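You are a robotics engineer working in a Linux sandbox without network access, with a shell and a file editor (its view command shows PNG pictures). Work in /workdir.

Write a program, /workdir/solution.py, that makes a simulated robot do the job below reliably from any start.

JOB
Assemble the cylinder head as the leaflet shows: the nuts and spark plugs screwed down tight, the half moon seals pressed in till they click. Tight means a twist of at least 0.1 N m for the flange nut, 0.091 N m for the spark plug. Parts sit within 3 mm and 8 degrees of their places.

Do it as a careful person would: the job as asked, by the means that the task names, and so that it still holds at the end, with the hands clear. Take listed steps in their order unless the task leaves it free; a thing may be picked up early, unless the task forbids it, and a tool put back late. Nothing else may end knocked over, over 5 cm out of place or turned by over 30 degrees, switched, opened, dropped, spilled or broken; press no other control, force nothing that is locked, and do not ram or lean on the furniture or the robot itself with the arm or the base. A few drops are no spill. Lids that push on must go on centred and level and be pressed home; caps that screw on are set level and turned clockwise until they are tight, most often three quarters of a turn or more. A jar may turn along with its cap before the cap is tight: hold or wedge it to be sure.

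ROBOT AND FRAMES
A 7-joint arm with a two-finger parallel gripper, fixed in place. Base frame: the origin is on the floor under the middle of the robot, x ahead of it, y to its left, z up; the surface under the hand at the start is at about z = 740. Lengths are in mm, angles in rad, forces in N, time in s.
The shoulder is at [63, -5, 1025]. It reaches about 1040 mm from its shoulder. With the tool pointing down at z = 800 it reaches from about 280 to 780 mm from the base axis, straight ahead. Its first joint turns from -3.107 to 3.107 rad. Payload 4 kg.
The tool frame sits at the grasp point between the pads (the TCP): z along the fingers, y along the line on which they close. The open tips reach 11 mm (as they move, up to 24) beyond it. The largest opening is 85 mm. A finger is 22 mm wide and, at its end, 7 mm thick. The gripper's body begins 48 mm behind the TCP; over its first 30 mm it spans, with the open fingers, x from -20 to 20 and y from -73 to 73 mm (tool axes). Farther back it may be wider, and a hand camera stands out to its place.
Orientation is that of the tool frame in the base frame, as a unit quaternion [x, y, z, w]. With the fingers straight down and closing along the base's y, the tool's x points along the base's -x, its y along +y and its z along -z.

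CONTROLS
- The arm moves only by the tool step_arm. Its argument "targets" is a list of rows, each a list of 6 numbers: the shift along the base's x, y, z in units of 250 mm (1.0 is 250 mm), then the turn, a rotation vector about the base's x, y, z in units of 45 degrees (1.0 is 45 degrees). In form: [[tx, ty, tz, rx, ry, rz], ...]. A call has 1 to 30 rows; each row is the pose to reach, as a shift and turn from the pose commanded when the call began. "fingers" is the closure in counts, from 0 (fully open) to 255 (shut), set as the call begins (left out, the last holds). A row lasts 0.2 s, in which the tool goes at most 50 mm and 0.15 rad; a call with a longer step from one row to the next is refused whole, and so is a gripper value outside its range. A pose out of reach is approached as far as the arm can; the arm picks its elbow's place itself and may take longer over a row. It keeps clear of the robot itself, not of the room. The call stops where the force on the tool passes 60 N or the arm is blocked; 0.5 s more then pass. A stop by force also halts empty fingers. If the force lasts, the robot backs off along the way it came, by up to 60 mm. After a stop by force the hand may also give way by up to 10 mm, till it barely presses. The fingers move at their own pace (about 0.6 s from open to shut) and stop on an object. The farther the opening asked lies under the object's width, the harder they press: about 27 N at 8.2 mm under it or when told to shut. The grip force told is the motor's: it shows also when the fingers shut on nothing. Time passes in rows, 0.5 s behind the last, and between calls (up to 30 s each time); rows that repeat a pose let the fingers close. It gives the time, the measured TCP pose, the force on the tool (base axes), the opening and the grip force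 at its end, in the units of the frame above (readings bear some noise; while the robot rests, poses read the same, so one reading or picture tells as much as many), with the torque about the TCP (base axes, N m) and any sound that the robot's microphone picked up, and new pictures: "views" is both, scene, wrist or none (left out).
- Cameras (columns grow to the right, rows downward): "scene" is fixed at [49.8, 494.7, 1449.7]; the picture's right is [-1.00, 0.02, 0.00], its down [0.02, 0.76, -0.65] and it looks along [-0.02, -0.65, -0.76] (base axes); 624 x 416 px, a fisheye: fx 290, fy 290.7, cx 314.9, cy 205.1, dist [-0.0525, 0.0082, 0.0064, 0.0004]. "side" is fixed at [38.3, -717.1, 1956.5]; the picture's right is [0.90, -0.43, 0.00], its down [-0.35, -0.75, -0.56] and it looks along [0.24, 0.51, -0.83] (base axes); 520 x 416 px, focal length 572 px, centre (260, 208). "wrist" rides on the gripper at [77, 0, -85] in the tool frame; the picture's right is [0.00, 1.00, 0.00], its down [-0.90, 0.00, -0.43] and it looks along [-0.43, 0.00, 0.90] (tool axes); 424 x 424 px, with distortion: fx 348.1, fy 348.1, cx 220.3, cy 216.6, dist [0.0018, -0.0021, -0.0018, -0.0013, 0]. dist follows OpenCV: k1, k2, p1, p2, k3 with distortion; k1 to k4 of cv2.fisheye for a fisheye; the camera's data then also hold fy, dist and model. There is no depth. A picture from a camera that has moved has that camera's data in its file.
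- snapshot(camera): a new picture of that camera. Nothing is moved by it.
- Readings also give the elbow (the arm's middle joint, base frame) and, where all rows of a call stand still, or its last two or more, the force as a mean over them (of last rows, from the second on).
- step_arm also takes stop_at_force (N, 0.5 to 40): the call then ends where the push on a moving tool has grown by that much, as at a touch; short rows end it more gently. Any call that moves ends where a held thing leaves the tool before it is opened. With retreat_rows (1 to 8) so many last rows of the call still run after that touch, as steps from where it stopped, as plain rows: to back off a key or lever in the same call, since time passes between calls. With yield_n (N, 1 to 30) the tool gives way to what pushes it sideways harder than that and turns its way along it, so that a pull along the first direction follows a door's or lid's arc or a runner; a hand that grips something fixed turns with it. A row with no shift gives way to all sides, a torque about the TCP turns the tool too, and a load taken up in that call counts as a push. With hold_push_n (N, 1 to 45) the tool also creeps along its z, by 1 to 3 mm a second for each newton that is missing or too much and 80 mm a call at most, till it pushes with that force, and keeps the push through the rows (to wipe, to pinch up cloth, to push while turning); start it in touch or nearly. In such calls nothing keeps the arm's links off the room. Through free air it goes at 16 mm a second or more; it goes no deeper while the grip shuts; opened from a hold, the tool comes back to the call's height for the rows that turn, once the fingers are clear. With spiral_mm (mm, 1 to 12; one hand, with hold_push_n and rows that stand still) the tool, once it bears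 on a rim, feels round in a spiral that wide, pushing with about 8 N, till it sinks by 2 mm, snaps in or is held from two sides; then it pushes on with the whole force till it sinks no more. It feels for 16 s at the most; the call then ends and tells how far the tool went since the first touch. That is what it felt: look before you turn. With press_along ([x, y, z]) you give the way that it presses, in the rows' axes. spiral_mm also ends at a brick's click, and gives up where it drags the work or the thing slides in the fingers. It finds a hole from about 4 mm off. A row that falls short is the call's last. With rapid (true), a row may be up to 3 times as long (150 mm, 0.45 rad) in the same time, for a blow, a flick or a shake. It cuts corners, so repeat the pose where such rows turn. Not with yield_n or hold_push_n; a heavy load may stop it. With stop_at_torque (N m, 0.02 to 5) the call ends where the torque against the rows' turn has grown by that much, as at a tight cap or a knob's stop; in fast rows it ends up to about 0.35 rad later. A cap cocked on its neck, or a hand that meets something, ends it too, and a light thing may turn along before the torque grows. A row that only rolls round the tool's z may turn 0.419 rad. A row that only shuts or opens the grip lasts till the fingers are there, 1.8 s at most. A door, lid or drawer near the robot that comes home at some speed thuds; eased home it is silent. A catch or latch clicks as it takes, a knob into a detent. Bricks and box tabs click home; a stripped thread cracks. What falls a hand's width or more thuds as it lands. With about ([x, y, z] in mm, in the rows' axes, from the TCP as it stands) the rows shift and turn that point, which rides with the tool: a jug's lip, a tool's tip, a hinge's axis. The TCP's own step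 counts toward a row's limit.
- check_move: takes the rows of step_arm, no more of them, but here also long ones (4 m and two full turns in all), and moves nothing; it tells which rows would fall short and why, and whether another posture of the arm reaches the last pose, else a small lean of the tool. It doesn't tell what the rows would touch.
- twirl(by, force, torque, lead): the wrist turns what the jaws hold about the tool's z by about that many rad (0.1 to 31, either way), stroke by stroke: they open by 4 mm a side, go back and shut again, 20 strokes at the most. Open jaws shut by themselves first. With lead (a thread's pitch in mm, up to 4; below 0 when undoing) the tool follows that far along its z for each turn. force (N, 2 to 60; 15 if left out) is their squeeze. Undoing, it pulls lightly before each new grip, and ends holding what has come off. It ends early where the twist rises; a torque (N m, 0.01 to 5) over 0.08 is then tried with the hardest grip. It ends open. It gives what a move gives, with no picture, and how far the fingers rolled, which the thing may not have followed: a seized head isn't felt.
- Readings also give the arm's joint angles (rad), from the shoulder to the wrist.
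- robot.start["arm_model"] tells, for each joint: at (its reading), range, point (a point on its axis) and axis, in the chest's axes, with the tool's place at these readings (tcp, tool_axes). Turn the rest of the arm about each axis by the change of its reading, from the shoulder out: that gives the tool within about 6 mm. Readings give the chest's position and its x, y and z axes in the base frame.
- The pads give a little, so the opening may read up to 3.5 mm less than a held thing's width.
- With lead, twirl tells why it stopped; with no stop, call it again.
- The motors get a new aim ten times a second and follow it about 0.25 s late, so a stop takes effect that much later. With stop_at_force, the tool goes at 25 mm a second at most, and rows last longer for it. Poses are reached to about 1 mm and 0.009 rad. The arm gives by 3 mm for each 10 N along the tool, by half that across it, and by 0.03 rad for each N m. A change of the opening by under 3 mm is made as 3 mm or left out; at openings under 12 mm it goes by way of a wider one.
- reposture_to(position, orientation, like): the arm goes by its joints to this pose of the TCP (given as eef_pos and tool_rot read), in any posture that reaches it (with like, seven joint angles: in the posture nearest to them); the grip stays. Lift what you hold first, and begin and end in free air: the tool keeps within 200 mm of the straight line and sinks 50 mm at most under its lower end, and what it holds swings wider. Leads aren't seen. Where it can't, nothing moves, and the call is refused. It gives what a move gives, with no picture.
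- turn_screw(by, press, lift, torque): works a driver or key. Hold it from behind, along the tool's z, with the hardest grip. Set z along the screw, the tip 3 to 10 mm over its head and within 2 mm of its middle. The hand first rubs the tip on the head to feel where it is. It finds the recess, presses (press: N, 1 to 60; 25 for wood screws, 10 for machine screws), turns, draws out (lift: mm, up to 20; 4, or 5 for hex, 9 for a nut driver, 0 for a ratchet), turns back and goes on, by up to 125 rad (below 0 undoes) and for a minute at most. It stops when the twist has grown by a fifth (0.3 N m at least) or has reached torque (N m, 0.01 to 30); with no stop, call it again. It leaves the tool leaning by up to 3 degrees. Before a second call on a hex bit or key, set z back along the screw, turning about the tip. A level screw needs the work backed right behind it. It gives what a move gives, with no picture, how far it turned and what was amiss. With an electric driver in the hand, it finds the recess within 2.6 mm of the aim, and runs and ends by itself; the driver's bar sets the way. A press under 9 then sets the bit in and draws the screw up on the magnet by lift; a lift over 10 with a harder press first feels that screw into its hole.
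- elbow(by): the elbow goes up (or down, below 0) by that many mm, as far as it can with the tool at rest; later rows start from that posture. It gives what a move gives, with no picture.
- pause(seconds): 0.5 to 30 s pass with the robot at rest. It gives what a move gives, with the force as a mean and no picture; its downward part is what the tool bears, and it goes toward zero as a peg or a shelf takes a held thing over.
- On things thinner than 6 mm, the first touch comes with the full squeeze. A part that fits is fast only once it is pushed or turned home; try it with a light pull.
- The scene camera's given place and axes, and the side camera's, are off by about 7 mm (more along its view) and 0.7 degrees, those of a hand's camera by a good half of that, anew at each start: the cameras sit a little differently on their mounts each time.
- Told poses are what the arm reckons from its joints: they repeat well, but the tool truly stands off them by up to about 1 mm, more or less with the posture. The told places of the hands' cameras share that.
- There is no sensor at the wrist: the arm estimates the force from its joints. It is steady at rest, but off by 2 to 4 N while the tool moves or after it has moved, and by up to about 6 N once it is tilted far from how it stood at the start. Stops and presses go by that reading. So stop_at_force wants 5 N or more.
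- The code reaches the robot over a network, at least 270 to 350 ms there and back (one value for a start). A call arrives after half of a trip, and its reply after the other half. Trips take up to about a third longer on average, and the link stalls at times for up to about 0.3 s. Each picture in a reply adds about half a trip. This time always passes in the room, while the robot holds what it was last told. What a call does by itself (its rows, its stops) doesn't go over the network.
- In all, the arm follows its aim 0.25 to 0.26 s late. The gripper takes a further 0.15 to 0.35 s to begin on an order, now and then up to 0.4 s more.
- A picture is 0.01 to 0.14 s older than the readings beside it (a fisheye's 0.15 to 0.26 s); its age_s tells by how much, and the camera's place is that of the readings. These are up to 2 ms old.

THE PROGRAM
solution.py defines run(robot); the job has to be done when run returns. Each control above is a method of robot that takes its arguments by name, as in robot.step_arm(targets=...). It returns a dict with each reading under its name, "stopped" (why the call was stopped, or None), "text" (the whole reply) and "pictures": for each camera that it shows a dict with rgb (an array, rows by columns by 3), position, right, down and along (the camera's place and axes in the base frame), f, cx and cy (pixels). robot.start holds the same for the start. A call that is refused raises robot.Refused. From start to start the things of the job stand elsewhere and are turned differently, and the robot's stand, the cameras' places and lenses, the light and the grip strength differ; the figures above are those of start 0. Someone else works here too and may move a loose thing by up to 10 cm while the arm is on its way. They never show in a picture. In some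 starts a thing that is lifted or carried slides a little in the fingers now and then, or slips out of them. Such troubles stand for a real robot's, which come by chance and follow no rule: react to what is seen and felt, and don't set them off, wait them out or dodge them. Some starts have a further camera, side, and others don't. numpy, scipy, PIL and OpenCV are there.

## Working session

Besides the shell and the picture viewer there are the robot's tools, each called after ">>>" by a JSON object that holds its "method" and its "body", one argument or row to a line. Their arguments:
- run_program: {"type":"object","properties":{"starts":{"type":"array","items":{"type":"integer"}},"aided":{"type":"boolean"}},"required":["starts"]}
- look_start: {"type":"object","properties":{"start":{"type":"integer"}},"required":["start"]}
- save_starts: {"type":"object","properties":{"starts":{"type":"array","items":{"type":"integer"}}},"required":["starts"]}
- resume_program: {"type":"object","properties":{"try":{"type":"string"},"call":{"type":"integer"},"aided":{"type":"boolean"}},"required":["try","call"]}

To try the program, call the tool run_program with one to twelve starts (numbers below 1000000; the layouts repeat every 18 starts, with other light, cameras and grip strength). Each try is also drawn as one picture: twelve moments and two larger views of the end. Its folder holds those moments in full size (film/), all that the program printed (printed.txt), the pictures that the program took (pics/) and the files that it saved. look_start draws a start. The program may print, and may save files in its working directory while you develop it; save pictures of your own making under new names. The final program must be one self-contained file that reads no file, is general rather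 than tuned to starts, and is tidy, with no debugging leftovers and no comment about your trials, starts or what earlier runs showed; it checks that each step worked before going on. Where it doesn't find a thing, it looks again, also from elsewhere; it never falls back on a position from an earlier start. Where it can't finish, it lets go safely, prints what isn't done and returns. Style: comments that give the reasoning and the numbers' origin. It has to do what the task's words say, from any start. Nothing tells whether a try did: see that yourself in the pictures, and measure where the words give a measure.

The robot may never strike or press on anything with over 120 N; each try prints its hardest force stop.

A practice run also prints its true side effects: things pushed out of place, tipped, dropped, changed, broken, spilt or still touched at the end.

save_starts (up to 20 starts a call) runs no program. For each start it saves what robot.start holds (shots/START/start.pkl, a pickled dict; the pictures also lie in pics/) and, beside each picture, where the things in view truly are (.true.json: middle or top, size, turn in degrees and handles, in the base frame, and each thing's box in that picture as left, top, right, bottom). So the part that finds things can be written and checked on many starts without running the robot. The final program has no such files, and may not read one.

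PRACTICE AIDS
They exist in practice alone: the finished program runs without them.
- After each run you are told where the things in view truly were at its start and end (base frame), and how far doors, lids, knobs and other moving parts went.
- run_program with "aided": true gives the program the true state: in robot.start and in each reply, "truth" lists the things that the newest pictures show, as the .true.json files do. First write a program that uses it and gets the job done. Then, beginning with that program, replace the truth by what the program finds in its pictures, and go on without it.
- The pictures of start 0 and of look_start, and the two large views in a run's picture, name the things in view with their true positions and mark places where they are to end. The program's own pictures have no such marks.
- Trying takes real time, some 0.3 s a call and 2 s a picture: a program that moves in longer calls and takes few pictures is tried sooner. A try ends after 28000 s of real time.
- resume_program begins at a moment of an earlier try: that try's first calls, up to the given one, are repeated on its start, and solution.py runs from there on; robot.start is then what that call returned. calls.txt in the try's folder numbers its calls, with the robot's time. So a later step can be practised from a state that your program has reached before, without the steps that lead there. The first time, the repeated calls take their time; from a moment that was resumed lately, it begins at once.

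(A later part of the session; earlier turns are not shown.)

```bash
cd /workdir && sed -n 271,520p src/e_scene.py
```

```text
                at = view.ground(centres[i], TABLE + 15)
                scale, area, group = view.scale(at), stats[i, cv2.CC_STAT_AREA], groups[labels == i][0]
                corner, span = spans[group, :2], spans[group, 2:4]
                if (area > 30 * scale ** 2 and span.max() < 170 * scale and red[groups == group].sum() < 25 * scale ** 2
                        and corner.min() > 0 and (corner + span < view.size).all() and norm(at - self.head.at) < 750):
                    yield area, colour, centres[i]

    def judge(self, shape, T, views, spread, blockers, ground, reach=(4, 3, 2, 2)):
        """A part fitted from the pose T. Its merit is the share of its edges that were found, cut down where its
        silhouette lacks its colour, where that colour goes on beyond it (over each view's open ground), and where
        it would reach into the assembly."""
        fit = Fit(shape, T, views, spread, reach, blockers)
        area, inside, around = 1e-6, 1e-6, 0
        for view, free in zip(views, ground):
            mask = view.silhouette([(shape.body, fit.T)])
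            halo = (grow(mask, 5 * view.scale(fit.T[:3, 3])) > grow(mask, 1)) & (self.plan.inside_picture(view) > 5)
            if shape.colour == "grey":      # grey in front of grey tells nothing
                mask = mask * free
            colour = view.colours[shape.colour]
            area, inside, around = area + mask.sum(), inside + (colour * mask).sum(), around + colour[halo & free].sum()
        thing = Thing(shape, fit.T @ turn(X * np.pi) if shape is TAPPET and fit.T[2, 2] < 0 else fit.T)
        edges = fit.match * min(1, fit.seen / (180 if shape is CAMSHAFT else 30))       # a few edge points prove little
        colour = min(1, inside / area / FILL.get(shape, 0.5)) * inside / (inside + around)
        thing.merit = edges * colour * np.clip(1.75 - overlap(thing, self.assembly()) / 4, 0, 1)
        return thing

    def identify(self, shape, views, source, uv):
        """The best fit of a part of that shape to the blob at uv in the source view."""
        at = source.ground(uv, TABLE + 15)
        everything = solids(self.things())
        views = [source] + best_views([view for view in views if view is not source], at, 2, everything[:1])
        blockers = in_the_way(everything, views, at, shape.body.radius)
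        slack = 0.3 + shape.body.radius / 20
        found = []
        for tilt, period in shape.rests:
            heights = shape.body.points @ tilt[2]
            # The blob is mostly the part's top. It lies on the bench or on a board.
            spots = np.vstack([grid(source.ground(uv, z + 0.75 * np.ptp(heights)), 0.5 * shape.body.radius,
                                    1.5 * slack, [z]) for z in self.supports(at, shape.body.radius)])
            turns = [rot(Z * yaw) @ tilt for yaw in np.arange(0, period - 0.01, 2.4 * slack / shape.body.radius)]
            found += sorted(search(shape, views, turns, spots, slack, blockers), key=lambda f: -f[0])[:2]
        found = sorted(found, key=lambda f: -f[0])[:6]
        ground = [self.open_ground(view) for view in views]
        return max((self.judge(shape, T, views, LYING, blockers, ground) for _, T in found),
                   key=lambda thing: thing.merit)

    def scan(self, views):
        """Adds the parts that these pictures show and that are not known yet."""
        new, tried = [], []
        for _, colour, uv, view in sorted(((*blob, view) for view in views for blob in self.blobs(view)),
                                          key=lambda blob: -blob[0]):
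            at = view.ground(uv, TABLE + 15)
            explained = grow(view.silhouette(solids(new)), 3)[int(uv[1]), int(uv[0])]
            if explained or sum(norm(at - p) < 12 for p in tried) > 1:
                continue
            tried.append(at)
            best = max((self.identify(shape, views, view, uv) for shape in SMALL[colour]), key=lambda t: t.merit)
            if best.merit > SURE and self.enter(best):
                new.append(best)
        return new

    def enter(self, part):
        """Puts a part on the map, unless a better one takes up its room. True if it did."""
        rivals = [thing for thing in self.loose if overlap(part, [thing]) > 3]
        if any(thing.checked or thing.merit > part.merit for thing in rivals):
            return False
        self.loose = [thing for thing in self.loose if thing not in rivals] + [part]
        return True

    def puzzle_out(self, shape, views, at):
        """The best fit of a part that lies any way up near a point: on the head, or leaning on something."""
        r = shape.body.radius
        blockers = in_the_way(solids(self.things()), views, at, r)
        slack = 1 + r / 30
        axis, spins = shape.spindle
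        count = int(4 * np.pi * (r / (2.4 * slack)) ** 2)
        heights = (2 * np.arange(count) + 1) / count - 1
        # Steps of the golden angle spread the directions evenly over the sphere.
        directions = [rot(Z * 2.4 * k) @ (np.sqrt(1 - h * h), 0, h) for k, h in enumerate(heights)]
        # Where the spindle lies across the part, its two ends look alike.
        turns = [align(axis, d) @ rot(axis * 2 * np.pi * k / spins) for d in directions if axis is Z or 0 <= d[2] < 0.8
                 for k in range(spins)]
        step = max(1.5 * slack, 3)      # a long part's middle is far up if it stands on end
        spots = grid(at, 8 + min(r / 2, 30), 1.5 * slack, at[2] + np.arange(-3 * step, np.clip(r - 5, 20, 30), step))
        found = sorted(search(shape, views, turns, spots, slack, blockers, False), key=lambda f: -f[0])[:25]
        ground = [self.open_ground(view) for view in views]
        return max((self.judge(shape, T, views, TUMBLED, blockers, ground, (8, 5, 3, 2, 2)) for _, T in found),
                   key=lambda thing: thing.merit)

    def review(self, views, part):
        """Brings the bench up to date from close pictures of a part. Returns what lies in its place, if anything.
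        The neighbours in full view are taken off the map meanwhile, so that a false one can't mask a true one."""
        def blockers(thing):
            return in_the_way(solids(self.things([thing])), views, thing.at, thing.shape.body.radius)

        for board in self.furniture:
            if board.shape in BOARDS:
                spread = [1.5, 1.5, 0.1, 1e-4, 1e-4, 0.01]
                board.T = Fit(board.shape, board.T, views, spread, blockers=blockers(board)).T
        near = [thing for thing in self.loose if thing.shape in FILL and thing is not part and all(
            view.shows(apply(thing.T, thing.shape.body.points), blockers(thing)).mean() > 0.7 for view in views)]
        self.loose = [thing for thing in self.loose if thing not in near + [part]]
        found = self.recognise_camshaft(views, part) if part.shape is CAMSHAFT else self.recognise(views, part)
        if found:
            found.checked = True
            self.loose = [thing for thing in self.loose if overlap(found, [thing]) < 3] + [found]
        else:
            self.refuted.append(part.at)
        for thing in sorted(near, key=lambda thing: -thing.merit):
            seen = self.refit(views, thing)
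            if 0.08 < seen.merit < CLEAR:
                seen = self.recognise(views, thing, False) or thing
            if seen.merit > SURE and self.enter(seen):
                seen.checked = thing.checked and seen.shape is thing.shape
        self.scan(views)
        return found

    def refit(self, views, part):
        """A part, fitted anew from where it was thought to be."""
        blockers = in_the_way(solids(self.things()), views, part.at, part.shape.body.radius)
        ground = [self.open_ground(view) for view in views]
        return self.judge(part.shape, part.T, views, LYING, blockers, ground, (8, 5, 3, 2, 2))

    def recognise_camshaft(self, views, part):
        """The camshaft where it was thought to be, or None. Its lobes tell how far it has rolled."""
        blockers = in_the_way(solids(self.things()), views, part.at, CAMSHAFT.body.radius)
        fit = locate(CAMSHAFT, views, [part.T], 10, 0.1, 2, [30, 30, 30, 0.05, 0.05, 0.5], blockers)
        T = fit.T if fit and fit.match > 0.45 else self.puzzle_out(CAMSHAFT, views, part.at).T
        fit = max((Fit(CAMSHAFT, T @ turn(X * roll), views, TUMBLED, (6, 4, 2, 2), blockers)
                   for roll in rad(range(0, 360, 30))), key=lambda fit: fit.match)
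        return Thing(CAMSHAFT, fit.T, fit.match) if fit.match > 0.4 else None

    def recognise(self, views, part, thorough=True):
        """The small part that close pictures show where this one was thought to be, or None. Far from where the
        parts belong, and against the head's many edges, only a clear one counts."""
        blockers = in_the_way(solids(self.things()), views, part.at, part.shape.body.radius)
        ground = [self.open_ground(view) for view in views]
        options = [self.refit(views, part)]
        if not self.on_head(part):
            top = views[0].project(part.at + Z * (part.at[2] - part.shape.body.lowest(part.T)) / 2)
            alike = SMALL.get(part.shape.colour, SMALL["grey"])
            options += [self.identify(shape, views, views[0], top) for shape in alike]
        unclear = 0.08 < max(thing.merit for thing in options) < CLEAR and not self.stray(part)
        if thorough and (unclear or self.head_gap(part.at) < 20):       # it may lean on something
            options.append(self.puzzle_out(part.shape, views, part.at))
        best = max(options, key=lambda thing: thing.merit)
        # Within the fit's own doubt about its tilt, a part that is nearly upright stands level. A seal may rock.
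        if angle(best.T[:3, 2], Z) < rad(3 if best.shape is SEAL else 7):
            level = self.judge(best.shape, levelled(best.T, best.at[2]), views, LEVEL, blockers, ground)
            best = level if level.merit > 0.87 * best.merit else best
        # The pictures tell a height to about 2 mm only; the top that the part lies on tells it better.
        gap = min((z - best.shape.body.lowest(best.T) for z in self.supports(best.at, 5)), key=abs)
        if abs(gap) < 3:
            best.T = shifted(best.T, Z * gap)
        return best if best.merit > (CLEAR if self.stray(best) or self.on_head(best) else SURE) else None

    def examine(self, views, shape, seat):
        """The pose (in the head's frame) of the part that is on or over a seat, or None if there is none. An empty
        seat has much the same outline as its part, so the edges that the part should hide count against it."""
        assembly, screwed = self.assembly(), shape in (NUT, PLUG)
        spread = [1, 1, 4, 0.03, 0.03, 0.2 if screwed else 0.02]
        guesses = [self.head.T @ shifted(seat, Z * rise) @ turn(Z * yaw)
                   for rise in (0, 3, 6, 9) for yaw in (rad([0, 15, 30, 45]) if screwed else [0])]
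        fits = [Fit(shape, T, views, spread, (4, 3, 2, 2), solids(assembly)) for T in guesses]
        fit = max(fits, key=lambda fit: fit.match - 0.01 * abs(fit.T[2, 3] - TABLE - seat[2, 3]))
        T, showing = inv(self.head.T) @ fit.T, [0]
        for view, thing in itertools.product(views, assembly):
            others = solids(other for other in assembly if other is not thing)
            p, uv, normals = view.outline(thing.shape, thing.T, others)
            eye = inv(self.head.T @ seat) @ view.T
            covered = shape.body.hides(apply(eye, p), eye[:3, 3], 1.0)
            if covered.any():
                offsets, contrast = view.edge_near(uv[covered], normals[covered], 2)
                showing += list(contrast * np.exp(-(offsets / 1.2) ** 2))
        in_line = norm(T[:2, 3] - seat[:2, 3]) < 3 and angle(T[:3, 2], Z) < rad(8)      # the task's limits
        if in_line and fit.match - 0.5 * np.mean(showing) > SURE and T[2, 3] > seat[2, 3] - 4:
            return shifted(T, Z * max(0, seat[2, 3] - T[2, 3]))
        return None

    def head_gap(self, p):
        """How far a point lies beside the head, seen from above."""
        return HEAD.body.gap(apply(inv(self.head.T), [(*p[:2], TABLE + 10)]))[0]

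    def on_head(self, thing):
        return self.head_gap(thing.at) < 0

    def stray(self, thing):
        """By how much a thing is more than 150 mm from the head, the boards and where parts were lost."""
        homes = [self.head] + [thing for thing in self.furniture if thing.shape in BOARDS]
        gaps = [home.shape.body.gap(apply(inv(home.T), [thing.at]))[0] for home in homes]
        return max(0, min(gaps + [norm((thing.at - p)[:2]) - 50 for p in self.losses]) - 150)

    def credit(self, thing, shape):
        """How credible it is that a thing is a part of this shape. A stray thing is more likely a bit of something
        else, and from afar the grey parts can be taken for each other. What lies on the head is in the way, so it
        goes first."""
        doubt = self.stray(thing) / 200 + 0.25 * sum(norm(thing.at - p) < 15 for p in self.refuted)
        if norm((thing.at - SHOULDER)[:2]) > 950:       # out of any reach
            return -np.inf
        if thing.shape is shape:
            return thing.merit - doubt + 0.5 * self.on_head(thing)
        alike = shape in SMALL["grey"] and thing.shape in SMALL["grey"] and not thing.checked and not doubt
        return CREDIBLE + 0.01 / (1 + thing.merit) if alike else -np.inf

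    def likeliest(self, shape):
        best = max(self.loose, key=lambda thing: self.credit(thing, shape), default=None)
        return best if best and self.credit(best, shape) > -np.inf else None

    def seek(self, shape, views):
        """Adds all that is new in these pictures; True if there is a credible new part of that shape."""
        new = [self.find_camshaft(views)] if shape is CAMSHAFT else []
        new += self.scan(views)
        return any(thing and thing.shape is shape and self.credit(thing, shape) > CREDIBLE for thing in new)

    def changes(self, shape, head_then, then, now):
        """Compares two like sets of pictures of the head. Returns up to three places where they agree that there
        are new edges which no known thing explains, each as a part to be looked at more closely."""
        layers = []
        for z in np.arange(8, 140, 6):      # the places where a part's middle could be: 4 to 16 mm over something
            P = np.array(list(itertools.product(range(-210, 211, 5), range(-155, 111, 5), [z])), float)
            height = np.minimum(HEAD.body.gap(P), z)
            layers.append(apply(self.head.T, P[(height > 4) & (height < 16)]))
        P = np.vstack(layers)
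        P = P[self.plan.inside(P) > 0]
        total, count = np.zeros(len(P)), np.zeros(len(P))
        known = solids(self.assembly()[1:] + self.loose)
        for old, new in zip(then, now):
            pixels = np.moveaxis(np.indices(new.rgb.shape[:2])[::-1], 0, -1)
            uv = old.project(apply(head_then @ inv(self.head.T), new.ground(pixels, TABLE + 60))).astype(np.float32)
            before = np.dstack([cv2.remap(grow(edges, 2), uv, None, cv2.INTER_NEAREST, borderValue=255)
                                for edges in np.moveaxis(old.edge_maps, 2, 0).copy()])
            fresh = (new.edge_maps.astype(np.float32) - before).max(2).clip(0) / 255
            fresh *= grow(new.silhouette(known + [(new.fingers, new.tool)]), 4) == 0
            fresh = cv2.GaussianBlur(fresh, (0, 0), min(shape.body.radius / 2, 10) * new.scale(self.head.at + Z * 60))
            seen = np.concatenate([new.shows(part, solids(self.assembly())) for part in np.array_split(P, 10)])
            u, v = new.project(P[seen]).round().astype(int).T
            total[seen] += np.sqrt(fresh[v, u])
            count += seen
        score, marks = total / (count + 0.7), []
        while len(marks) < 3 and score.max() > CREDIBLE:
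            marks.append(Thing(shape, pose(P[score.argmax()]), score.max()))
            score[norm(P - marks[-1].at, axis=1) < 22] = 0
        return marks
```

```bash
cd /workdir && cat src/f_plan.py
```

```text
# ---------------------------------------------------------------- planning

FAR = 40.0                      # gaps wider than this don't matter
HOVER = 45.0                    # the hand comes in along its fingers from this far back
SNUG = 1.2                      # the least room for a finger: the arm is true to about 1 mm

# jaws: the ways to pinch the part, each an axis, the width along it and a point between the pads; the first is
#       the one for fitting, with the finger tips at the height tips
# turns: how many turns about its z leave the part the same
# entry: how far above its seat the part first meets the head
Handling = collections.namedtuple("Handling", "jaws tips turns entry")
HANDLING = {
    TAPPET: Handling([(Y, 28, Z * 0), (Z, 24, Z * 0)], 3, 24, 12),
    CAMSHAFT: Handling([(X, 6, Z * 20)], 12, 2, 28),
    CAP: Handling([(Y, 68, Z * 0), (X, 18, Z * 2), (Z, 18, Y * 21)], -6, 2, STUD_TOP - RIM),
    NUT: Handling([(Y, 13, Z * 1), (Z, 11, Z * 0)], -2, 6, 8.5),
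    SEAL: Handling([(X, 15, Z * 1), (Y, 34.8, Z * 8.2), (Z, 17.4, Z * 0)], -2, 2, 18),
    PLUG: Handling([(Y, 10.6, Z * 10), (Y, 17.5, Z * -10), (Z, 69, Z * 0)], -2, 12, 12.8),
}
HOLDERS = {board: Body(board.body.pieces[1:]) for board in BOARDS}

# T is the tool's pose for the grip, g the part's pose in the tool frame once it is held; the jaws stand at
# opening before and after; cost ranks the grips.
Grip = collections.namedtuple("Grip", "T g width opening cost")


def variants(shape):
    n = HANDLING[shape].turns
    return [turn(Z * 2 * np.pi * k / n) for k in range(n)]


def tool_at(tips, y, z, width):
    return pose(tips - z * tip_reach(width), np.column_stack([np.cross(y, z), y, z]))


def grips_at(part, T, width, cost, wider=0):
    """The grip with 5 mm of play on each side, and with 3 for tight places; none if the arm can't get there."""
    cost += strain(T)
    wider = max(wider, 3 * (part.shape is NUT))     # for its flange
    g = inv(T) @ part.T
    if part.shape is TAPPET and g[2, 2] > 0:        # either end will do for its top
        g = g @ turn(X * np.pi)
    return [Grip(T, g, width, width + wider + play, cost + extra)
            for play, extra in ((10, 0), (6, 0.8)) if cost < np.inf]


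def fitting_grips(part):
    """The grips along the part's own axis. The camshaft's gear can be taken anywhere round its rim."""
    handling = HANDLING[part.shape]
    axis, width, _ = handling.jaws[0]
    upright = tool_at(Z * handling.tips, axis, -Z, width)
    leans = rad(range(-180, 180, 15)) if part.shape is CAMSHAFT else [0]
    poses = [(part.T @ S @ turn(axis * lean) @ upright, lean) for S in variants(part.shape) for lean in leans]
    return [grip for T, lean in poses if T[2, 2] < -0.6 for grip in grips_at(part, T, width, 3 * abs(lean))]


def leaning_grips(part, askew=np.zeros(3)):
    """Grips on a part as it lies, with the hand leaning about the jaws' axis. A leaning pad reaches down only
    with one corner, so the part is also tried off the pad's middle. With askew (a rotation vector) the hand is
    turned by that much, and the jaws turn the part after it as they shut."""
    shape, grips = part.shape, []
    floor = shape.body.lowest(part.T) + (2.7 if shape is NUT else 2)        # a nut's flange is 2 mm thick
    shallowest = -0.8 if shape is NUT and abs(part.T[2, 2]) > 0.9 else 0.5  # at a pinch, its top 4 mm will do
    # A plug that is held level by its ceramic swings down and slips out; its weight is in the hex.
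    jaws = HANDLING[shape].jaws[int(shape is PLUG and abs(part.T[2, 2]) < 0.8):]
    for (axis, width, point), S in itertools.product(jaws, variants(shape)[::1 + (shape is TAPPET)]):
        p = apply(part.T @ S, point)
        turned = Thing(shape, pose(p) @ turn(askew) @ pose(-p) @ part.T)
        y = (turned.T @ S)[:3, :3] @ axis
        if abs(y[2]) > (0.55 if HANDLING[shape].turns < 12 else 0.27):
            continue
        sides = SIDES if axis is Z else [1]         # the variants reverse the other axes
        if axis is Z and S[0, 0] < 1:
            continue
        for side, lean, shift in itertools.product(sides, rad(range(-56, 57, 8)), (-7, -4, 0, 4, 7)):
            z = rot(y * lean) @ unit(y * y[2] - Z)
            x = np.cross(y, z)
            corner = p[2] + shift * x[2] - 11 * abs(x[2]) - (width / 2 + 10) * abs(y[2])
            deepest = min(7, (corner - floor) / -z[2])
            for depth in np.arange(deepest, shallowest, -3.5):
                cost = (4 / (np.clip(depth, 0, 11 - abs(shift)) + 1) + max(0, -depth)
                        + lean ** 2 + 2 * abs(y[2]) + (axis is Z))
                grips += grips_at(turned, tool_at(p + shift * x + depth * z, side * y, z, width), width, cost,
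                                  min(22, 2 * shape.body.radius - width) * norm(askew))
    return grips


def crude_grips(part):
    """Upright grips across a part from any side; the jaws turn it as they shut."""
    P, width = apply(part.T, part.shape.body.points), min(jaws[1] for jaws in HANDLING[part.shape].jaws)
    grips = []
    for y, depth, shift in itertools.product(ring(Z * 0, 1, 36), (8, 4), (-3, 0, 3)):
        span = np.ptp(P @ y)
        if span < STROKE - 12:
            T = tool_at(part.at - Z * depth + np.cross(y, Z) * shift, y, -Z, width)
            grips += grips_at(part, T, width, 6 / depth + abs(shift) / 6, span - width)
    return grips


def clearance(things, T, width, held=None):
    """The least gap between the hand at T and the bench or the things. held is a Thing in the tool frame."""
    riders = [(fingers(min(85, round(width))), T, 0), (PALM, T, 2)]      # the palm's model is coarse
    if held:
        riders.append((held.shape.body, T @ held.T, 0))
    centres = np.array([thing.at for thing in things]).reshape(-1, 3)
    radii = np.array([thing.shape.body.radius for thing in things])
    least = FAR
    for body, A, spare in riders:
        least, back = min(least, body.lowest(A) - TABLE - spare), inv(A)
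        for i in np.flatnonzero(body.gap(apply(back, centres)) - radii - spare < least):
            other, B = things[i].shape.body, back @ things[i].T
            gap = other.gap(apply(inv(B), body.points)).min()
            if gap < FAR + 20:
                least = min(least, gap - spare, body.gap(apply(B, other.points)).min() - spare)
    return least


def cheapest(options, surcharge):
    """The (cost, option) that is cheapest with its surcharge, which is slow to work out and never below 0."""
    best = np.inf, None
    for cost, option in sorted(options, key=lambda o: o[0]):
        if cost >= best[0]:
            break
        best = min(best, (cost + surcharge(option), option), key=lambda o: o[0])
    return best


def looking(mount, target, distance, yaw, pitch):
    """The tool pose that has the target in the middle of the hand camera's picture."""
    R = heading(yaw, pitch)
    return pose(target - R @ (mount.T[:3, 3] + distance * mount.T[:3, 2]), R)


def azimuth(p):
    return np.arctan2(p[1] - SHOULDER[1], p[0] - SHOULDER[0])


class Planner:
    """Chooses views, grips and ways that the arm can reach and that touch nothing known."""

    def __init__(self, scene, mount):
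        self.scene, self.mount = scene, mount
        self.shunned = []           # places that turned out to be no good for putting a part down

    def route(self, arm, T, width, held):
        """Up, across and down, as low as is clear. Nothing overhangs, so only the way across is checked. Longer
        ways pass over the head's height wherever it is, since someone may have moved it."""
        things = self.scene.things()
        hanging = max(25, apply(held.T, held.shape.body.points)[:, 2].max()) if held else 25
        heights = [TABLE + STUD_TOP + hanging + extra for extra in (25, 60, 110, 170, 240)]
        if norm(T[:3, 3] - arm.T[:3, 3]) < 120:
            heights[:0] = [0, max(T[2, 3], arm.T[2, 3]) + 20]
        for over in heights:
            legs = arm.legs(T, over, 30 if held else 44)
            margin = min(18, clearance(things, T, width, held) - 1) if over == 0 else 18
            for across in (self.detours(legs[1]) if held and held.shape is not CAMSHAFT else []) + [legs[1]]:
                if all(clearance(things, P, width, held) > margin for P in across):
                    # The arm cuts a corner unless the pose there is repeated.
                    return [P for leg in (legs[0], across, legs[2]) for P in leg + leg[-1:]]
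        raise Trouble("there is no free way")

    def detours(self, path):
        """Up to three safer ways to carry a part than this path, by one or two points 40 mm off the cam box.
        Little that falls into that box can be got out again, and nothing that falls off the bench."""
        def risk(points):
            p = apply(inv(H), points)
            danger = np.maximum(np.min([175 - abs(p[:, 0]), 72 - abs(p[:, 1])], 0) / 20,
                                1 - self.scene.plan.inside(points) / 120).clip(0, 1)
            return norm(np.diff(points, axis=0), axis=1) @ (1 + 10 * danger[1:])

        H, given = self.scene.head.T, np.array([P[:3, 3] for P in path])
        x, y, z = apply(inv(H), given[-1])
        stops = apply(H, np.vstack([box((-195, x, 195), (-95, 95), [z]), box((-195, 195), [y], [z])]))
        ways = [np.array([given[0], *via, given[-1]]) for n in (1, 2) for via in itertools.permutations(stops, n)]
        found = []
        for way in sorted(ways, key=lambda way: risk(resampled(way, 10)))[:3]:
            if risk(resampled(way, 10)) < 0.85 * risk(resampled(given, 10)):
                points = resampled(way, min(30, norm(np.diff(way, axis=0), axis=1).sum() / len(path)))
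                turns = Slerp(np.linspace(0, 1, len(path)), Rotation.from_matrix([P[:3, :3] for P in path]))
                found.append([pose(*P) for P in zip(points, turns(np.linspace(0, 1, len(points))).as_matrix())])
        return [way for way in found if all(strain(P) < np.inf for P in way)]

    def vantages(self, target, distance, width, held=None, but=(), turn_by=0.0):
        """Two tool poses from which the camera sees the target, if it can with 40 degrees between the views."""
        things = self.scene.things()
        blockers = solids(self.scene.things(but))
        P = target + box(*[(-8, 8)] * 2, [6])
        options = []
        for more, yaw, pitch in itertools.product((0, 50, 110), turn_by + rad(range(0, 360, 30)),
                                                  rad([12, 0, -15, -35, -50])):
            T = looking(self.mount, target, distance + more, yaw, pitch)
            if strain(T) < np.inf:
                options.append((strain(T) + more / 60 + 0.5 * abs(pitch), T))

        def hindrance(T):
            eye = (T @ self.mount.T)[:3, 3]
            if clearance(things, T, width, held) < 20:
                return np.inf
            return 5 * np.any([body.hides(apply(inv(B), P), apply(inv(B), eye), 1) for body, B in blockers], 0).mean()

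        _, first = cheapest(options, hindrance)
        if first is None:
            raise Trouble("there is nowhere to look from")
        sight = first[:3, :3] @ self.mount.T[:3, 2]
        _, second = cheapest([(cost + 6 * max(0, 0.7 - angle(T[:3, :3] @ self.mount.T[:3, 2], sight)), T)
                              for cost, T in options], hindrance)
        return [first, second]

    def effort(self, T, grip, but=()):
        """The cost of working the jaws at T and of the way there along the fingers; inf if that won't go."""
        things = self.scene.things(but)
        cost = max(strain(T), strain(backed(T, HOVER)), strain(shifted(T, Z * 25)))
        if cost == np.inf or any(clearance(things, T, width) < SNUG for width in (grip.opening, grip.width)):
            return np.inf
        room = min(clearance(things, backed(T, d), grip.opening) for d in (3.5, 15, 30, HOVER))
        return cost + 0.4 * max(0, 6 - room) if room > SNUG else np.inf

    def placing(self, shape, seat, grip):
        """The cost of the best way to set a part on its seat with this grip, and the seat turned that way.
        A loose thing that seems to bar every way may not be there; the way down is felt."""
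        def effort(turned):
            T = self.scene.head.T @ turned @ inv(grip.g)
            cost = self.effort(T, grip)
            return cost if cost < np.inf else 10 + self.effort(T, grip, self.scene.loose)

        return cheapest([(0, seat @ S) for S in variants(shape)], effort)

    def direct(self, part, seat, usable):
        """The grip with which a part can go straight to its seat, or None. A nut has to be truly in line with the
        hand, which is sure only if it stood level."""
        if part.shape is NUT and angle(part.T[:3, 2], Z) > 0.05:
            return None

        def surcharge(grip):
            cost = self.effort(grip.T, grip, [part])
            # Grips along the part's axis are all alike at the seat.
            return cost + self.placing(part.shape, seat, grip)[0] if cost < np.inf and grip.g[2, 2] > -0.99 else cost

        return cheapest([(grip.cost, grip) for grip in fitting_grips(part) if usable(grip)], surcharge)[1]

    def restaging(self, part, usable):
        """The grip for bringing a part to a better place, and more upright if it isn't; None if there is none.
        Square grips are tried first, then ever more askew ones. A nut can be taken at any turn about its axis."""
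        def rounds():
            if part.shape is CAMSHAFT:
                yield fitting_grips(part)
                return
            spin = part.T[:3, 2] if part.shape is NUT else Z
            twists = [spin * a for a in rad([-20, -10, 10, 20] + [-30, 30] * (part.shape is NUT))]
            tilts = [rad(12) * side + Z * twist for side in ring(Z * 0, 1, 6) for twist in rad([-15, 0, 15])]
            for turns in ([Z * 0], twists, tilts):
                yield [grip for askew in turns for grip in leaning_grips(part, askew)]
            yield crude_grips(part)

        for grips in rounds():
            _, grip = cheapest([(grip.cost + self.laying(part.shape, grip)[0], grip) for grip in grips if usable(grip)],
                               lambda grip: self.effort(grip.T, grip, [part]))
            if grip:
                return grip
        return None

    def dragging(self, part):
        """For a part that is too hemmed in for the jaws: the tool pose that has the shut finger tips on its top,
        and the shortest shift that takes it to where it can be gripped. None if there is no such."""
        others = self.scene.things([part])
        top = np.array([*part.at[:2], apply(part.T, part.shape.body.points)[:, 2].max()])
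        for shift in np.vstack([ring(Z * 0, r, 12) for r in (12, 24, 36)]):
            halfway, moved = (Thing(part.shape, shifted(part.T, k * shift + Z)) for k in (0.5, 1))
            if max(overlap(halfway, others), overlap(moved, others)) < 1:
                poses = [tool_at(top + 3 * unit(shift), y, -Z, 0) for y in ring(Z * 0, 1, 12)]
                _, T = cheapest([(strain(T), T) for T in poses], lambda T: 0 if min(
                    clearance(others, P, 0) for P in (T, shifted(T, shift), backed(T, 20))) > SNUG else np.inf)
                if T is not None and any(self.effort(grip.T, grip, [part]) < np.inf for grip in crude_grips(moved)):
                    return T, shift
        return None

    @staticmethod
    def laying(shape, grip):
        """The best lean for letting go of a part on a flat top: (cost, lean, the TCP's height over the top)."""
        leans = rad(np.arange(-60.0, 41, 2))
        ups = -np.column_stack([np.sin(leans), 0 * leans, np.cos(leans)])       # the vertical, in tool axes
        height = np.max([spare - (points @ ups.T).min(0) for points, spare in (
            (apply(grip.g, shape.body.points), 0), (fingers(round(grip.width)).points, 2.5), (PALM.points, 8))], 0)
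        tilt = np.arccos(np.clip(ups @ grip.g[:3, 2], -1, 1))
        if shape is PLUG:       # on its 12 mm thread it stands only if it is let go upright
            tilt[tilt > 0.15] = np.pi / 2
        costs = 5 * tilt + 0.15 * (height + ups @ grip.g[:3, 3]) + leans ** 2
        i = costs.argmin()
        return costs[i], leans[i], height[i]

    def free_spots(self, start):
        """Flat, bare places in easy reach, well away from the bench's edge and from all things: (cost, point).
        The way from start should be short, and not lead over the open head."""
        scene, plan = self.scene, self.scene.plan
        cells, bare = plan.cells[::6, ::6].reshape(-1, 2), plan.bare[::6, ::6].ravel()
        P = np.c_[cells, np.full(len(cells), TABLE + 12)]
        room = np.min([HOLDERS.get(thing.shape, thing.shape.body).gap(apply(inv(thing.T), P))
                       for thing in scene.things()], 0)
        r, inside, away = norm(cells - SHOULDER[:2], axis=1), plan.inside(cells), norm(P - scene.head.at, axis=1)
        costs = (np.maximum(0, abs(r - 470) - 70) / 60 + np.maximum(0, 110 - inside) / 25
                 + np.maximum(0, 70 - room) / 15 + 2 * (1 - bare) + (away / 300) ** 2)
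        spots = []
        for i in np.flatnonzero((room > 35) & (inside > 50) & (bare > 0.55) & (r > 300) & (r < 640) & (away < 520)):
            heights = scene.supports(P[i], 38)
            if len(heights) == 1:
                way = np.linspace((*start[:2], P[i, 2]), P[i], 20)
                crossing = np.mean(HEAD.body.gap(apply(inv(scene.head.T), way)) < 10)
                costs[i] += norm(way[-1] - way[0]) * (1 + 5 * crossing) / 500
                costs[i] += 8 * sum(norm(cells[i] - p[:2]) < 60 for p in self.shunned)
                spots.append((costs[i], np.array([*cells[i], heights[0]])))
        return sorted(spots, key=lambda spot: spot[0])[:25]

    def putting_down(self, shape, grip, start):
        """The tool pose in which to let go of a held part, such that it can be taken again. If it won't come to
        stand upright, it is turned so that the hand can right it next by leaning sideways, where the arm has most
        play, and towards free room."""
        _, lean, height = self.laying(shape, grip)
        things, held, options = self.scene.things(), Thing(shape, grip.g), []
        lying = heading(0, lean)[2] @ grip.g[:3, 2] < 0.8
        for (cost, spot), yaw in itertools.product(self.free_spots(start), rad(range(0, 360, 30))):
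            R = heading(yaw + azimuth(spot), lean)
            T = pose(spot + Z * height - (R @ grip.g[:3, 3]) * [1, 1, 0], R)
            options.append((cost + strain(T) + 3 * lying * abs(R @ grip.g[:3, 2] @ rot(Z * azimuth(spot))[:, 0]), T))

        def surcharge(T):
            if clearance(things, shifted(T, Z * 6), grip.width, held) < 4:
                return np.inf
            part = T @ grip.g
            if lying:
                top = np.arctan2(part[1, 2], part[0, 2])
                again = 3 * (clearance(things, pose(part[:3, 3] + Z * 40, heading(top, rad(-50))), STROKE) < 5)
            else:
                grips = fitting_grips(Thing(shape, part if shape is CAMSHAFT else levelled(part, part[2, 3])))
                again = min(6, cheapest([(g.cost, g) for g in grips], lambda g: self.effort(g.T, g))[0])
            return self.effort(T, grip) + again

        return cheapest(options, surcharge)[1]
```

```bash
cd /workdir && sed -n 1,280p src/g_job.py
```

```text
# ---------------------------------------------------------------- the job

# The leaflet's steps: each part and its seat in the head's frame.
STEPS = ([(TAPPET, pose((*p, FLOOR))) for p in BORES] + [(CAMSHAFT, pose(Z * RIM))]
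         + [(CAP, pose((*p, RIM + 9))) for p in TOWERS] + [(NUT, pose((*p, RIM + 23.5))) for p in STUDS]
         + [(SEAL, pose((*p, RIM - 8.7))) for p in NOTCHES] + [(PLUG, pose((*p, BOSS_TOP + 21.5))) for p in BOSSES])
TIGHT = {NUT: 0.1, PLUG: 0.091}     # N m, from the task
LEAD = 1.25                         # the pitch of both threads
TRIES = 12                          # for each part
HIGH = TABLE + 320                  # the hand clears all that stands on the bench; the leaflet is 266 mm tall


def squeeze(grip):
    """The opening to ask for: 8.2 mm under a part's width gives the full force."""
    return max(0, grip.width - 12)


class Job:
    def __init__(self, robot):
        self.robot, self.arm = robot, Arm(robot)
        self.mount = Mount(self.arm.T, robot.start["pictures"]["wrist"])
        self.mishaps = Trouble, robot.Refused, ValueError       # the last from a picture with nothing in it to fit
        self.scene = self.planner = None
        self.before = None                  # the head's pose and its portraits, to tell later what is new on it
        self.held = self.grip = None        # the part in the jaws (in the tool frame) and how it was gripped
        self.as_seen = None                 # where the camera last saw that part, in the tool frame
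        self.lost = None                    # a part that has gone astray, where it last was
        self.fallen = set()                 # the kinds of part of which one has fallen over the head
        self.failed = []                    # tool poses in which a grip went wrong
        self.searches = 0                   # how many of the wide searches have been made for the present part

    # ------------------------------------------------------------ moving and looking

    def drive(self, path, **options):
        """Follows a path. Only a move that is meant to end at a touch may stop early."""
        done = self.arm.follow(path, **options)
        self.check_hold()
        if not done and "stop_at_force" not in options:
            raise Trouble(f"the arm stopped: {self.arm.stopped or 'out of reach'}")

    def check_hold(self):
        """Empty jaws go on shutting to the width they were asked for."""
        if self.held and (self.arm.width < squeeze(self.grip) + 1.5 or "left the tool" in self.arm.stopped):
            self.lost, self.held = Thing(self.held.shape, self.arm.T @ self.held.T), None
            raise Trouble(f"the {self.lost.shape.name} slipped out of the jaws")

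    def slide(self, T, step=25.0, **options):
        self.drive(line_path(self.arm.T, T, step), **options)

    def feel(self, start, end, force, step=4.0):
        """Goes slowly along the line from start to end, till something pushes back with the force."""
        self.drive(line_path(start, end, step), stop_at_force=force)

    def go(self, T, opening=None, **options):
        """Goes to T by a free way, setting the jaws on the way."""
        if opening is not None:
            options["fingers"] = counts(opening)
        self.unwind()
        self.drive(self.planner.route(self.arm, T, max(self.arm.width, opening or 0), self.held), **options)

    def unwind(self, anyway=False):
        """The arm places its elbow itself, and with the upper arm upright the first and third joints can wind up
        against each other. Well before one meets its end, the arm takes its usual posture again, high up."""
        bearing = to_polar(self.arm.T)[0]
        if anyway or max(abs(self.arm.joints[2]), abs(self.arm.joints[0] - bearing)) > 1.45:
            self.arm.rise(HIGH + 50)
            T = from_polar([np.clip(bearing, -1, 1), 500, HIGH + 50, 0, 0, 0])
            if self.arm.T[2, 3] > HIGH - 20:
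                self.arm.note(self.robot.reposture_to(position=T[:3, 3].tolist(), like=posture(T).tolist(),
                                                      orientation=Rotation.from_matrix(T[:3, :3]).as_quat().tolist()))
            self.check_hold()

    def jaws(self, width, **options):
        self.arm.stand(1, fingers=counts(width), **options)

    def picture(self):
        """The picture that came with the last move."""
        return View(self.arm.reply["pictures"]["wrist"], self.arm.T, self.arm.width, self.mount)

    def look(self, target, distance, but=(), turn_by=0.0):
        """Two pictures of a point from different sides."""
        opening = None if self.held else STROKE
        poses = self.planner.vantages(target, distance, opening or self.arm.width, self.held, but, turn_by)
        views = []
        for T in sorted(poses, key=lambda T: norm(rotvec(inv(self.arm.T) @ T))):
            self.go(T, opening, views="wrist")
            views.append(self.picture())
        return views

    def look_from_above(self, T, over=HIGH):
        """A picture from T, or from as near to it as the arm gets, by a way so high that no map is needed."""
        options = {} if self.held else {"fingers": 0}
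        self.unwind()
        path = [P for leg in self.arm.legs(T, over, 44) for P in leg]
        if not self.arm.follow(path, rest=1, views="wrist", **options):
            self.check_hold()
            self.arm.follow([self.arm.T], views="wrist")
        self.check_hold()
        return self.picture()

    def sweep(self, azimuths, radius, distance, pitch):
        """Pictures of a ring of the bench round the robot, beginning at the nearer end."""
        if radius < 450:        # further round, the folded arm would meet the cameras' mast
            azimuths = azimuths - max(0, azimuths.max() - np.pi / 2) - min(0, azimuths.min() + np.pi / 2)
        azimuths = sorted(azimuths, reverse=bool(azimuth(self.arm.T[:3, 3]) > azimuths.mean()))
        targets = [np.array([*SHOULDER[:2], TABLE]) + radius * rot(Z * a)[:, 0] for a in azimuths]
        return [self.look_from_above(looking(self.mount, p, distance, azimuth(p) + np.pi, pitch)) for p in targets]

    def portray(self, head):
        """Four pictures of the head from different places and sides."""
        bearing = azimuth(head[:3, 3])
        left = np.sign(head[:3, 0] @ rot(Z * bearing)[:, 1])
        poses = [looking(self.mount, apply(head, (x * left, -20, 85)), 290, bearing + rad(180 + yaw), rad(pitch))
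                 for x, yaw, pitch in ((60, 100, 0), (70, 0, -18), (-70, 0, 8), (-60, -100, 0))]
        return [self.look_from_above(T, 0) for T in poses]

    def survey(self):
        """Maps the bench from a near ring of pictures and a far ring round the head. The head's portraits also
        tell how the camera truly sits on the hand."""
        self.unwind(anyway=True)
        views = self.sweep(rad([90, 54, 18, -18, -54, -90]), 370, 450, rad(-10))
        self.mount.learn_wood(views)
        fit = find_head(Plan(views))
        if not fit or fit.match < 0.45:     # a wrong place reaches 0.37
            views += self.sweep(rad([-70, -42, -14, 14, 42, 70]), 600, 440, rad(-20))
            fit = find_head(Plan(views))
        if not fit:
            raise Trouble("the cylinder head is not in sight")
        views += self.sweep(azimuth(fit.T[:3, 3]) + rad([-56, -28, 0, 28, 56]), 670, 440, rad(-24))
        portraits = self.portray(fit.T)
        head = calibrate(fit.T, portraits)
        self.scene = Scene(Plan(views), Thing(HEAD, head))
        if not self.scene.find_leaflet():
            views += self.sweep(azimuth(head[:3, 3]) + rad([-36, -12, 12, 36]), 760, 500, rad(-15))
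            self.scene = Scene(Plan(views), Thing(HEAD, head))
            self.scene.find_leaflet()
        self.planner = Planner(self.scene, self.mount)
        self.scene.take_stock(views + portraits)
        self.before = head, portraits

    def seek_head(self, head):
        """Finds the head again after it has been moved, by up to 100 mm."""
        p = head[:3, 3] + Z * 60
        views = [self.look_from_above(looking(self.mount, p, 420, azimuth(p) + yaw, rad(-10)))
                 for yaw in rad([130, 230])]
        fit = locate(HEAD, views, [levelled(head, TABLE)], 130, 0.8, 4)
        if not fit or fit.match < 0.35:
            raise Trouble("the cylinder head is lost")
        return fit.T

    def fit_head(self, views, hidden):
        """The head in these pictures, which the fitted parts and the hidden solids partly cover. The search
        reaches past the spacing of its parallel edges, in case it has been pushed a little."""
        T, blockers = levelled(self.scene.head.T, TABLE), solids(self.scene.assembly()[1:]) + hidden
        fit = Fit(HEAD, T, views, STANDING, (6, 4, 2, 2), blockers)
        pushed = locate(HEAD, views, [T], 16, 0.06, 2, blockers=blockers)
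        return pushed if pushed and pushed.match > fit.match + 0.03 else fit

    def measure_head(self, shape, seat, tried=0):
        """Two pictures of a seat, from other sides each time it is tried. They bring the head's pose up to date."""
        head = self.scene.head
        for attempt in range(tried, tried + 3):
            views = self.look(apply(head.T, seat[:3, 3] + Z * 15), 240, turn_by=rad(10 * attempt))
            fit = self.fit_head(views, [(shape.body, head.T @ seat)])
            if fit.match > 0.4:
                head.T = fit.T
                return views
            head.T = self.seek_head(head.T)
        raise Trouble("the cylinder head could not be measured")

    # ------------------------------------------------------------ finding a part

    def find(self, shape):
        """A part of this shape, measured from close by. The credible ones on the map come first, then what the
        wide searches turn up, and last the doubtful ones."""
        scene = self.scene
        if self.lost:
            lost, self.lost, self.searches = self.lost, None, 0
            if not self.search_near(lost) and scene.head_gap(lost.at) < 150:
                self.search_head(lost.shape)
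        for _ in range(25):
            part = scene.likeliest(shape)
            if self.searches < 2 and (part is None or scene.credit(part, shape) < CREDIBLE):
                self.searches += 1
                if not self.search_bench(shape):
                    self.search_head(shape)
                continue
            if part is None:
                break
            known = list(scene.loose)
            found = self.look_closely(part)
            if found and found.shape is shape:
                return found
            # Someone may have moved it, unless these pictures have shown where to.
            if not found and (part.checked or part.merit > CLEAR) and not scene.stray(part) and (
                    sum(t.shape is part.shape for t in scene.loose) < sum(t.shape is part.shape for t in known)):
                self.search_near(part)
        raise Stuck(f"no {shape.name} is to be found")

    def search_near(self, lost):
        """Looks round the last place of a part that has been moved or has fallen. True if it turns up."""
        self.scene.losses.append(lost.at)
        return self.scene.seek(lost.shape, self.look(np.array([*lost.at[:2], TABLE + 10]), 340, turn_by=rad(15)))

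    def search_head(self, shape):
        """Takes the head's portraits again and looks closely where something new lies on it or beside it."""
        views = self.portray(self.scene.head.T)
        self.scene.seek(shape, views)
        for mark in self.scene.changes(shape, *self.before, views):
            if self.look_closely(mark):
                break

    def look_closely(self, part):
        return self.scene.review(self.look(part.at, 170 + part.shape.body.radius, [part]), part)

    def search_bench(self, shape):
        """Looks over the whole bench again, each time from other places. True if a part of that shape turns up."""
        side = (-1) ** self.searches
        bearing = azimuth(self.scene.head.at) + rad(6 * side)
        return self.scene.seek(shape, self.sweep(bearing + rad([-64, -32, 0, 32, 64]), 360, 400, rad(8 * side - 12))
                               + self.sweep(bearing + rad([-52, -26, 0, 26, 52]), 620, 400, rad(-10 * side - 25)))

    # ------------------------------------------------------------ getting a part

    def fetch(self, shape, seat):
        """Ends with a part in the jaws, held so that it can go on its seat. A part that is out of easy reach,
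        hemmed in or lying wrong is first put down elsewhere, upright, in up to three steps."""
        def usable(grip):
            return not any(norm(grip.T[:3, 3] - T[:3, 3]) < 8 and norm(rotvec(inv(T) @ grip.T)) < 0.3
                           for T in self.failed)

        for _ in range(4):
            part = self.find(shape)
            grip = self.planner.direct(part, seat, usable)
            if grip:
                return self.pick(part, grip)
            if part.T[2, 2] > 0.99:     # it stands upright, so its place is at fault
                self.planner.shunned.append(part.at)
            grip = self.planner.restaging(part, usable)
            if grip:
                self.pick(part, grip, square=False)
                self.put_down()
            else:
                self.failed = []
                self.drag(part)
        raise Trouble(f"a {shape.name} won't stand upright")

    def drag(self, part):
        """Slides a hemmed-in part into the open; the finger tips hold better on it than it does on the metal."""
        way = self.planner.dragging(part)
        if not way:
            self.scene.refuted.append(part.at)      # the others first
            raise Trouble(f"a {part.shape.name} lies where the hand can't get at it")
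        T, shift = way
        self.go(backed(T, HOVER), 0)
        self.feel(backed(T, HOVER), backed(T, -5), 6)
        start = self.arm.T          # the push takes a second to build up
        self.drive([start] * 6 + line_path(start, shifted(start, shift), 3), hold_push_n=8)
        self.slide(backed(self.arm.T, HOVER), 15)
        part.T = shifted(part.T, shift)

    def reach_for(self, part, grip):
        """Brings the open jaws round a part, after a last look that it is still there."""
        shape, T = part.shape, grip.T
        self.go(backed(T, HOVER), grip.opening, views="wrist")
        view = self.picture()
        blockers = in_the_way(solids(self.scene.things([part])), [view], part.at, shape.body.radius)
        check = Fit(shape, part.T, [view], [3, 3, 0.3, 0.01, 0.01, 0.1], (6, 4, 2, 2), blockers)
        if check.seen > 25 and (check.match < 0.22 or norm(check.T[:3, 3] - part.at) > 3):
            raise Trouble(f"the {shape.name} is no longer where it was")
        self.feel(backed(T, HOVER), T, 8, 5)
        if norm(self.arm.T[:3, 3] - T[:3, 3]) > 2.5:
            self.failed.append(T)
            raise Trouble(f"the fingers met something on the way to the {shape.name}")

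    def pick(self, part, grip, square=True):
        """Takes a part and lifts it. If it has to lie square in the jaws, they must stop at its width: the pads
        give by up to 3.5 mm, and a nut may be caught by its flange or its corners."""
        shape = part.shape
        self.reach_for(part, grip)
```

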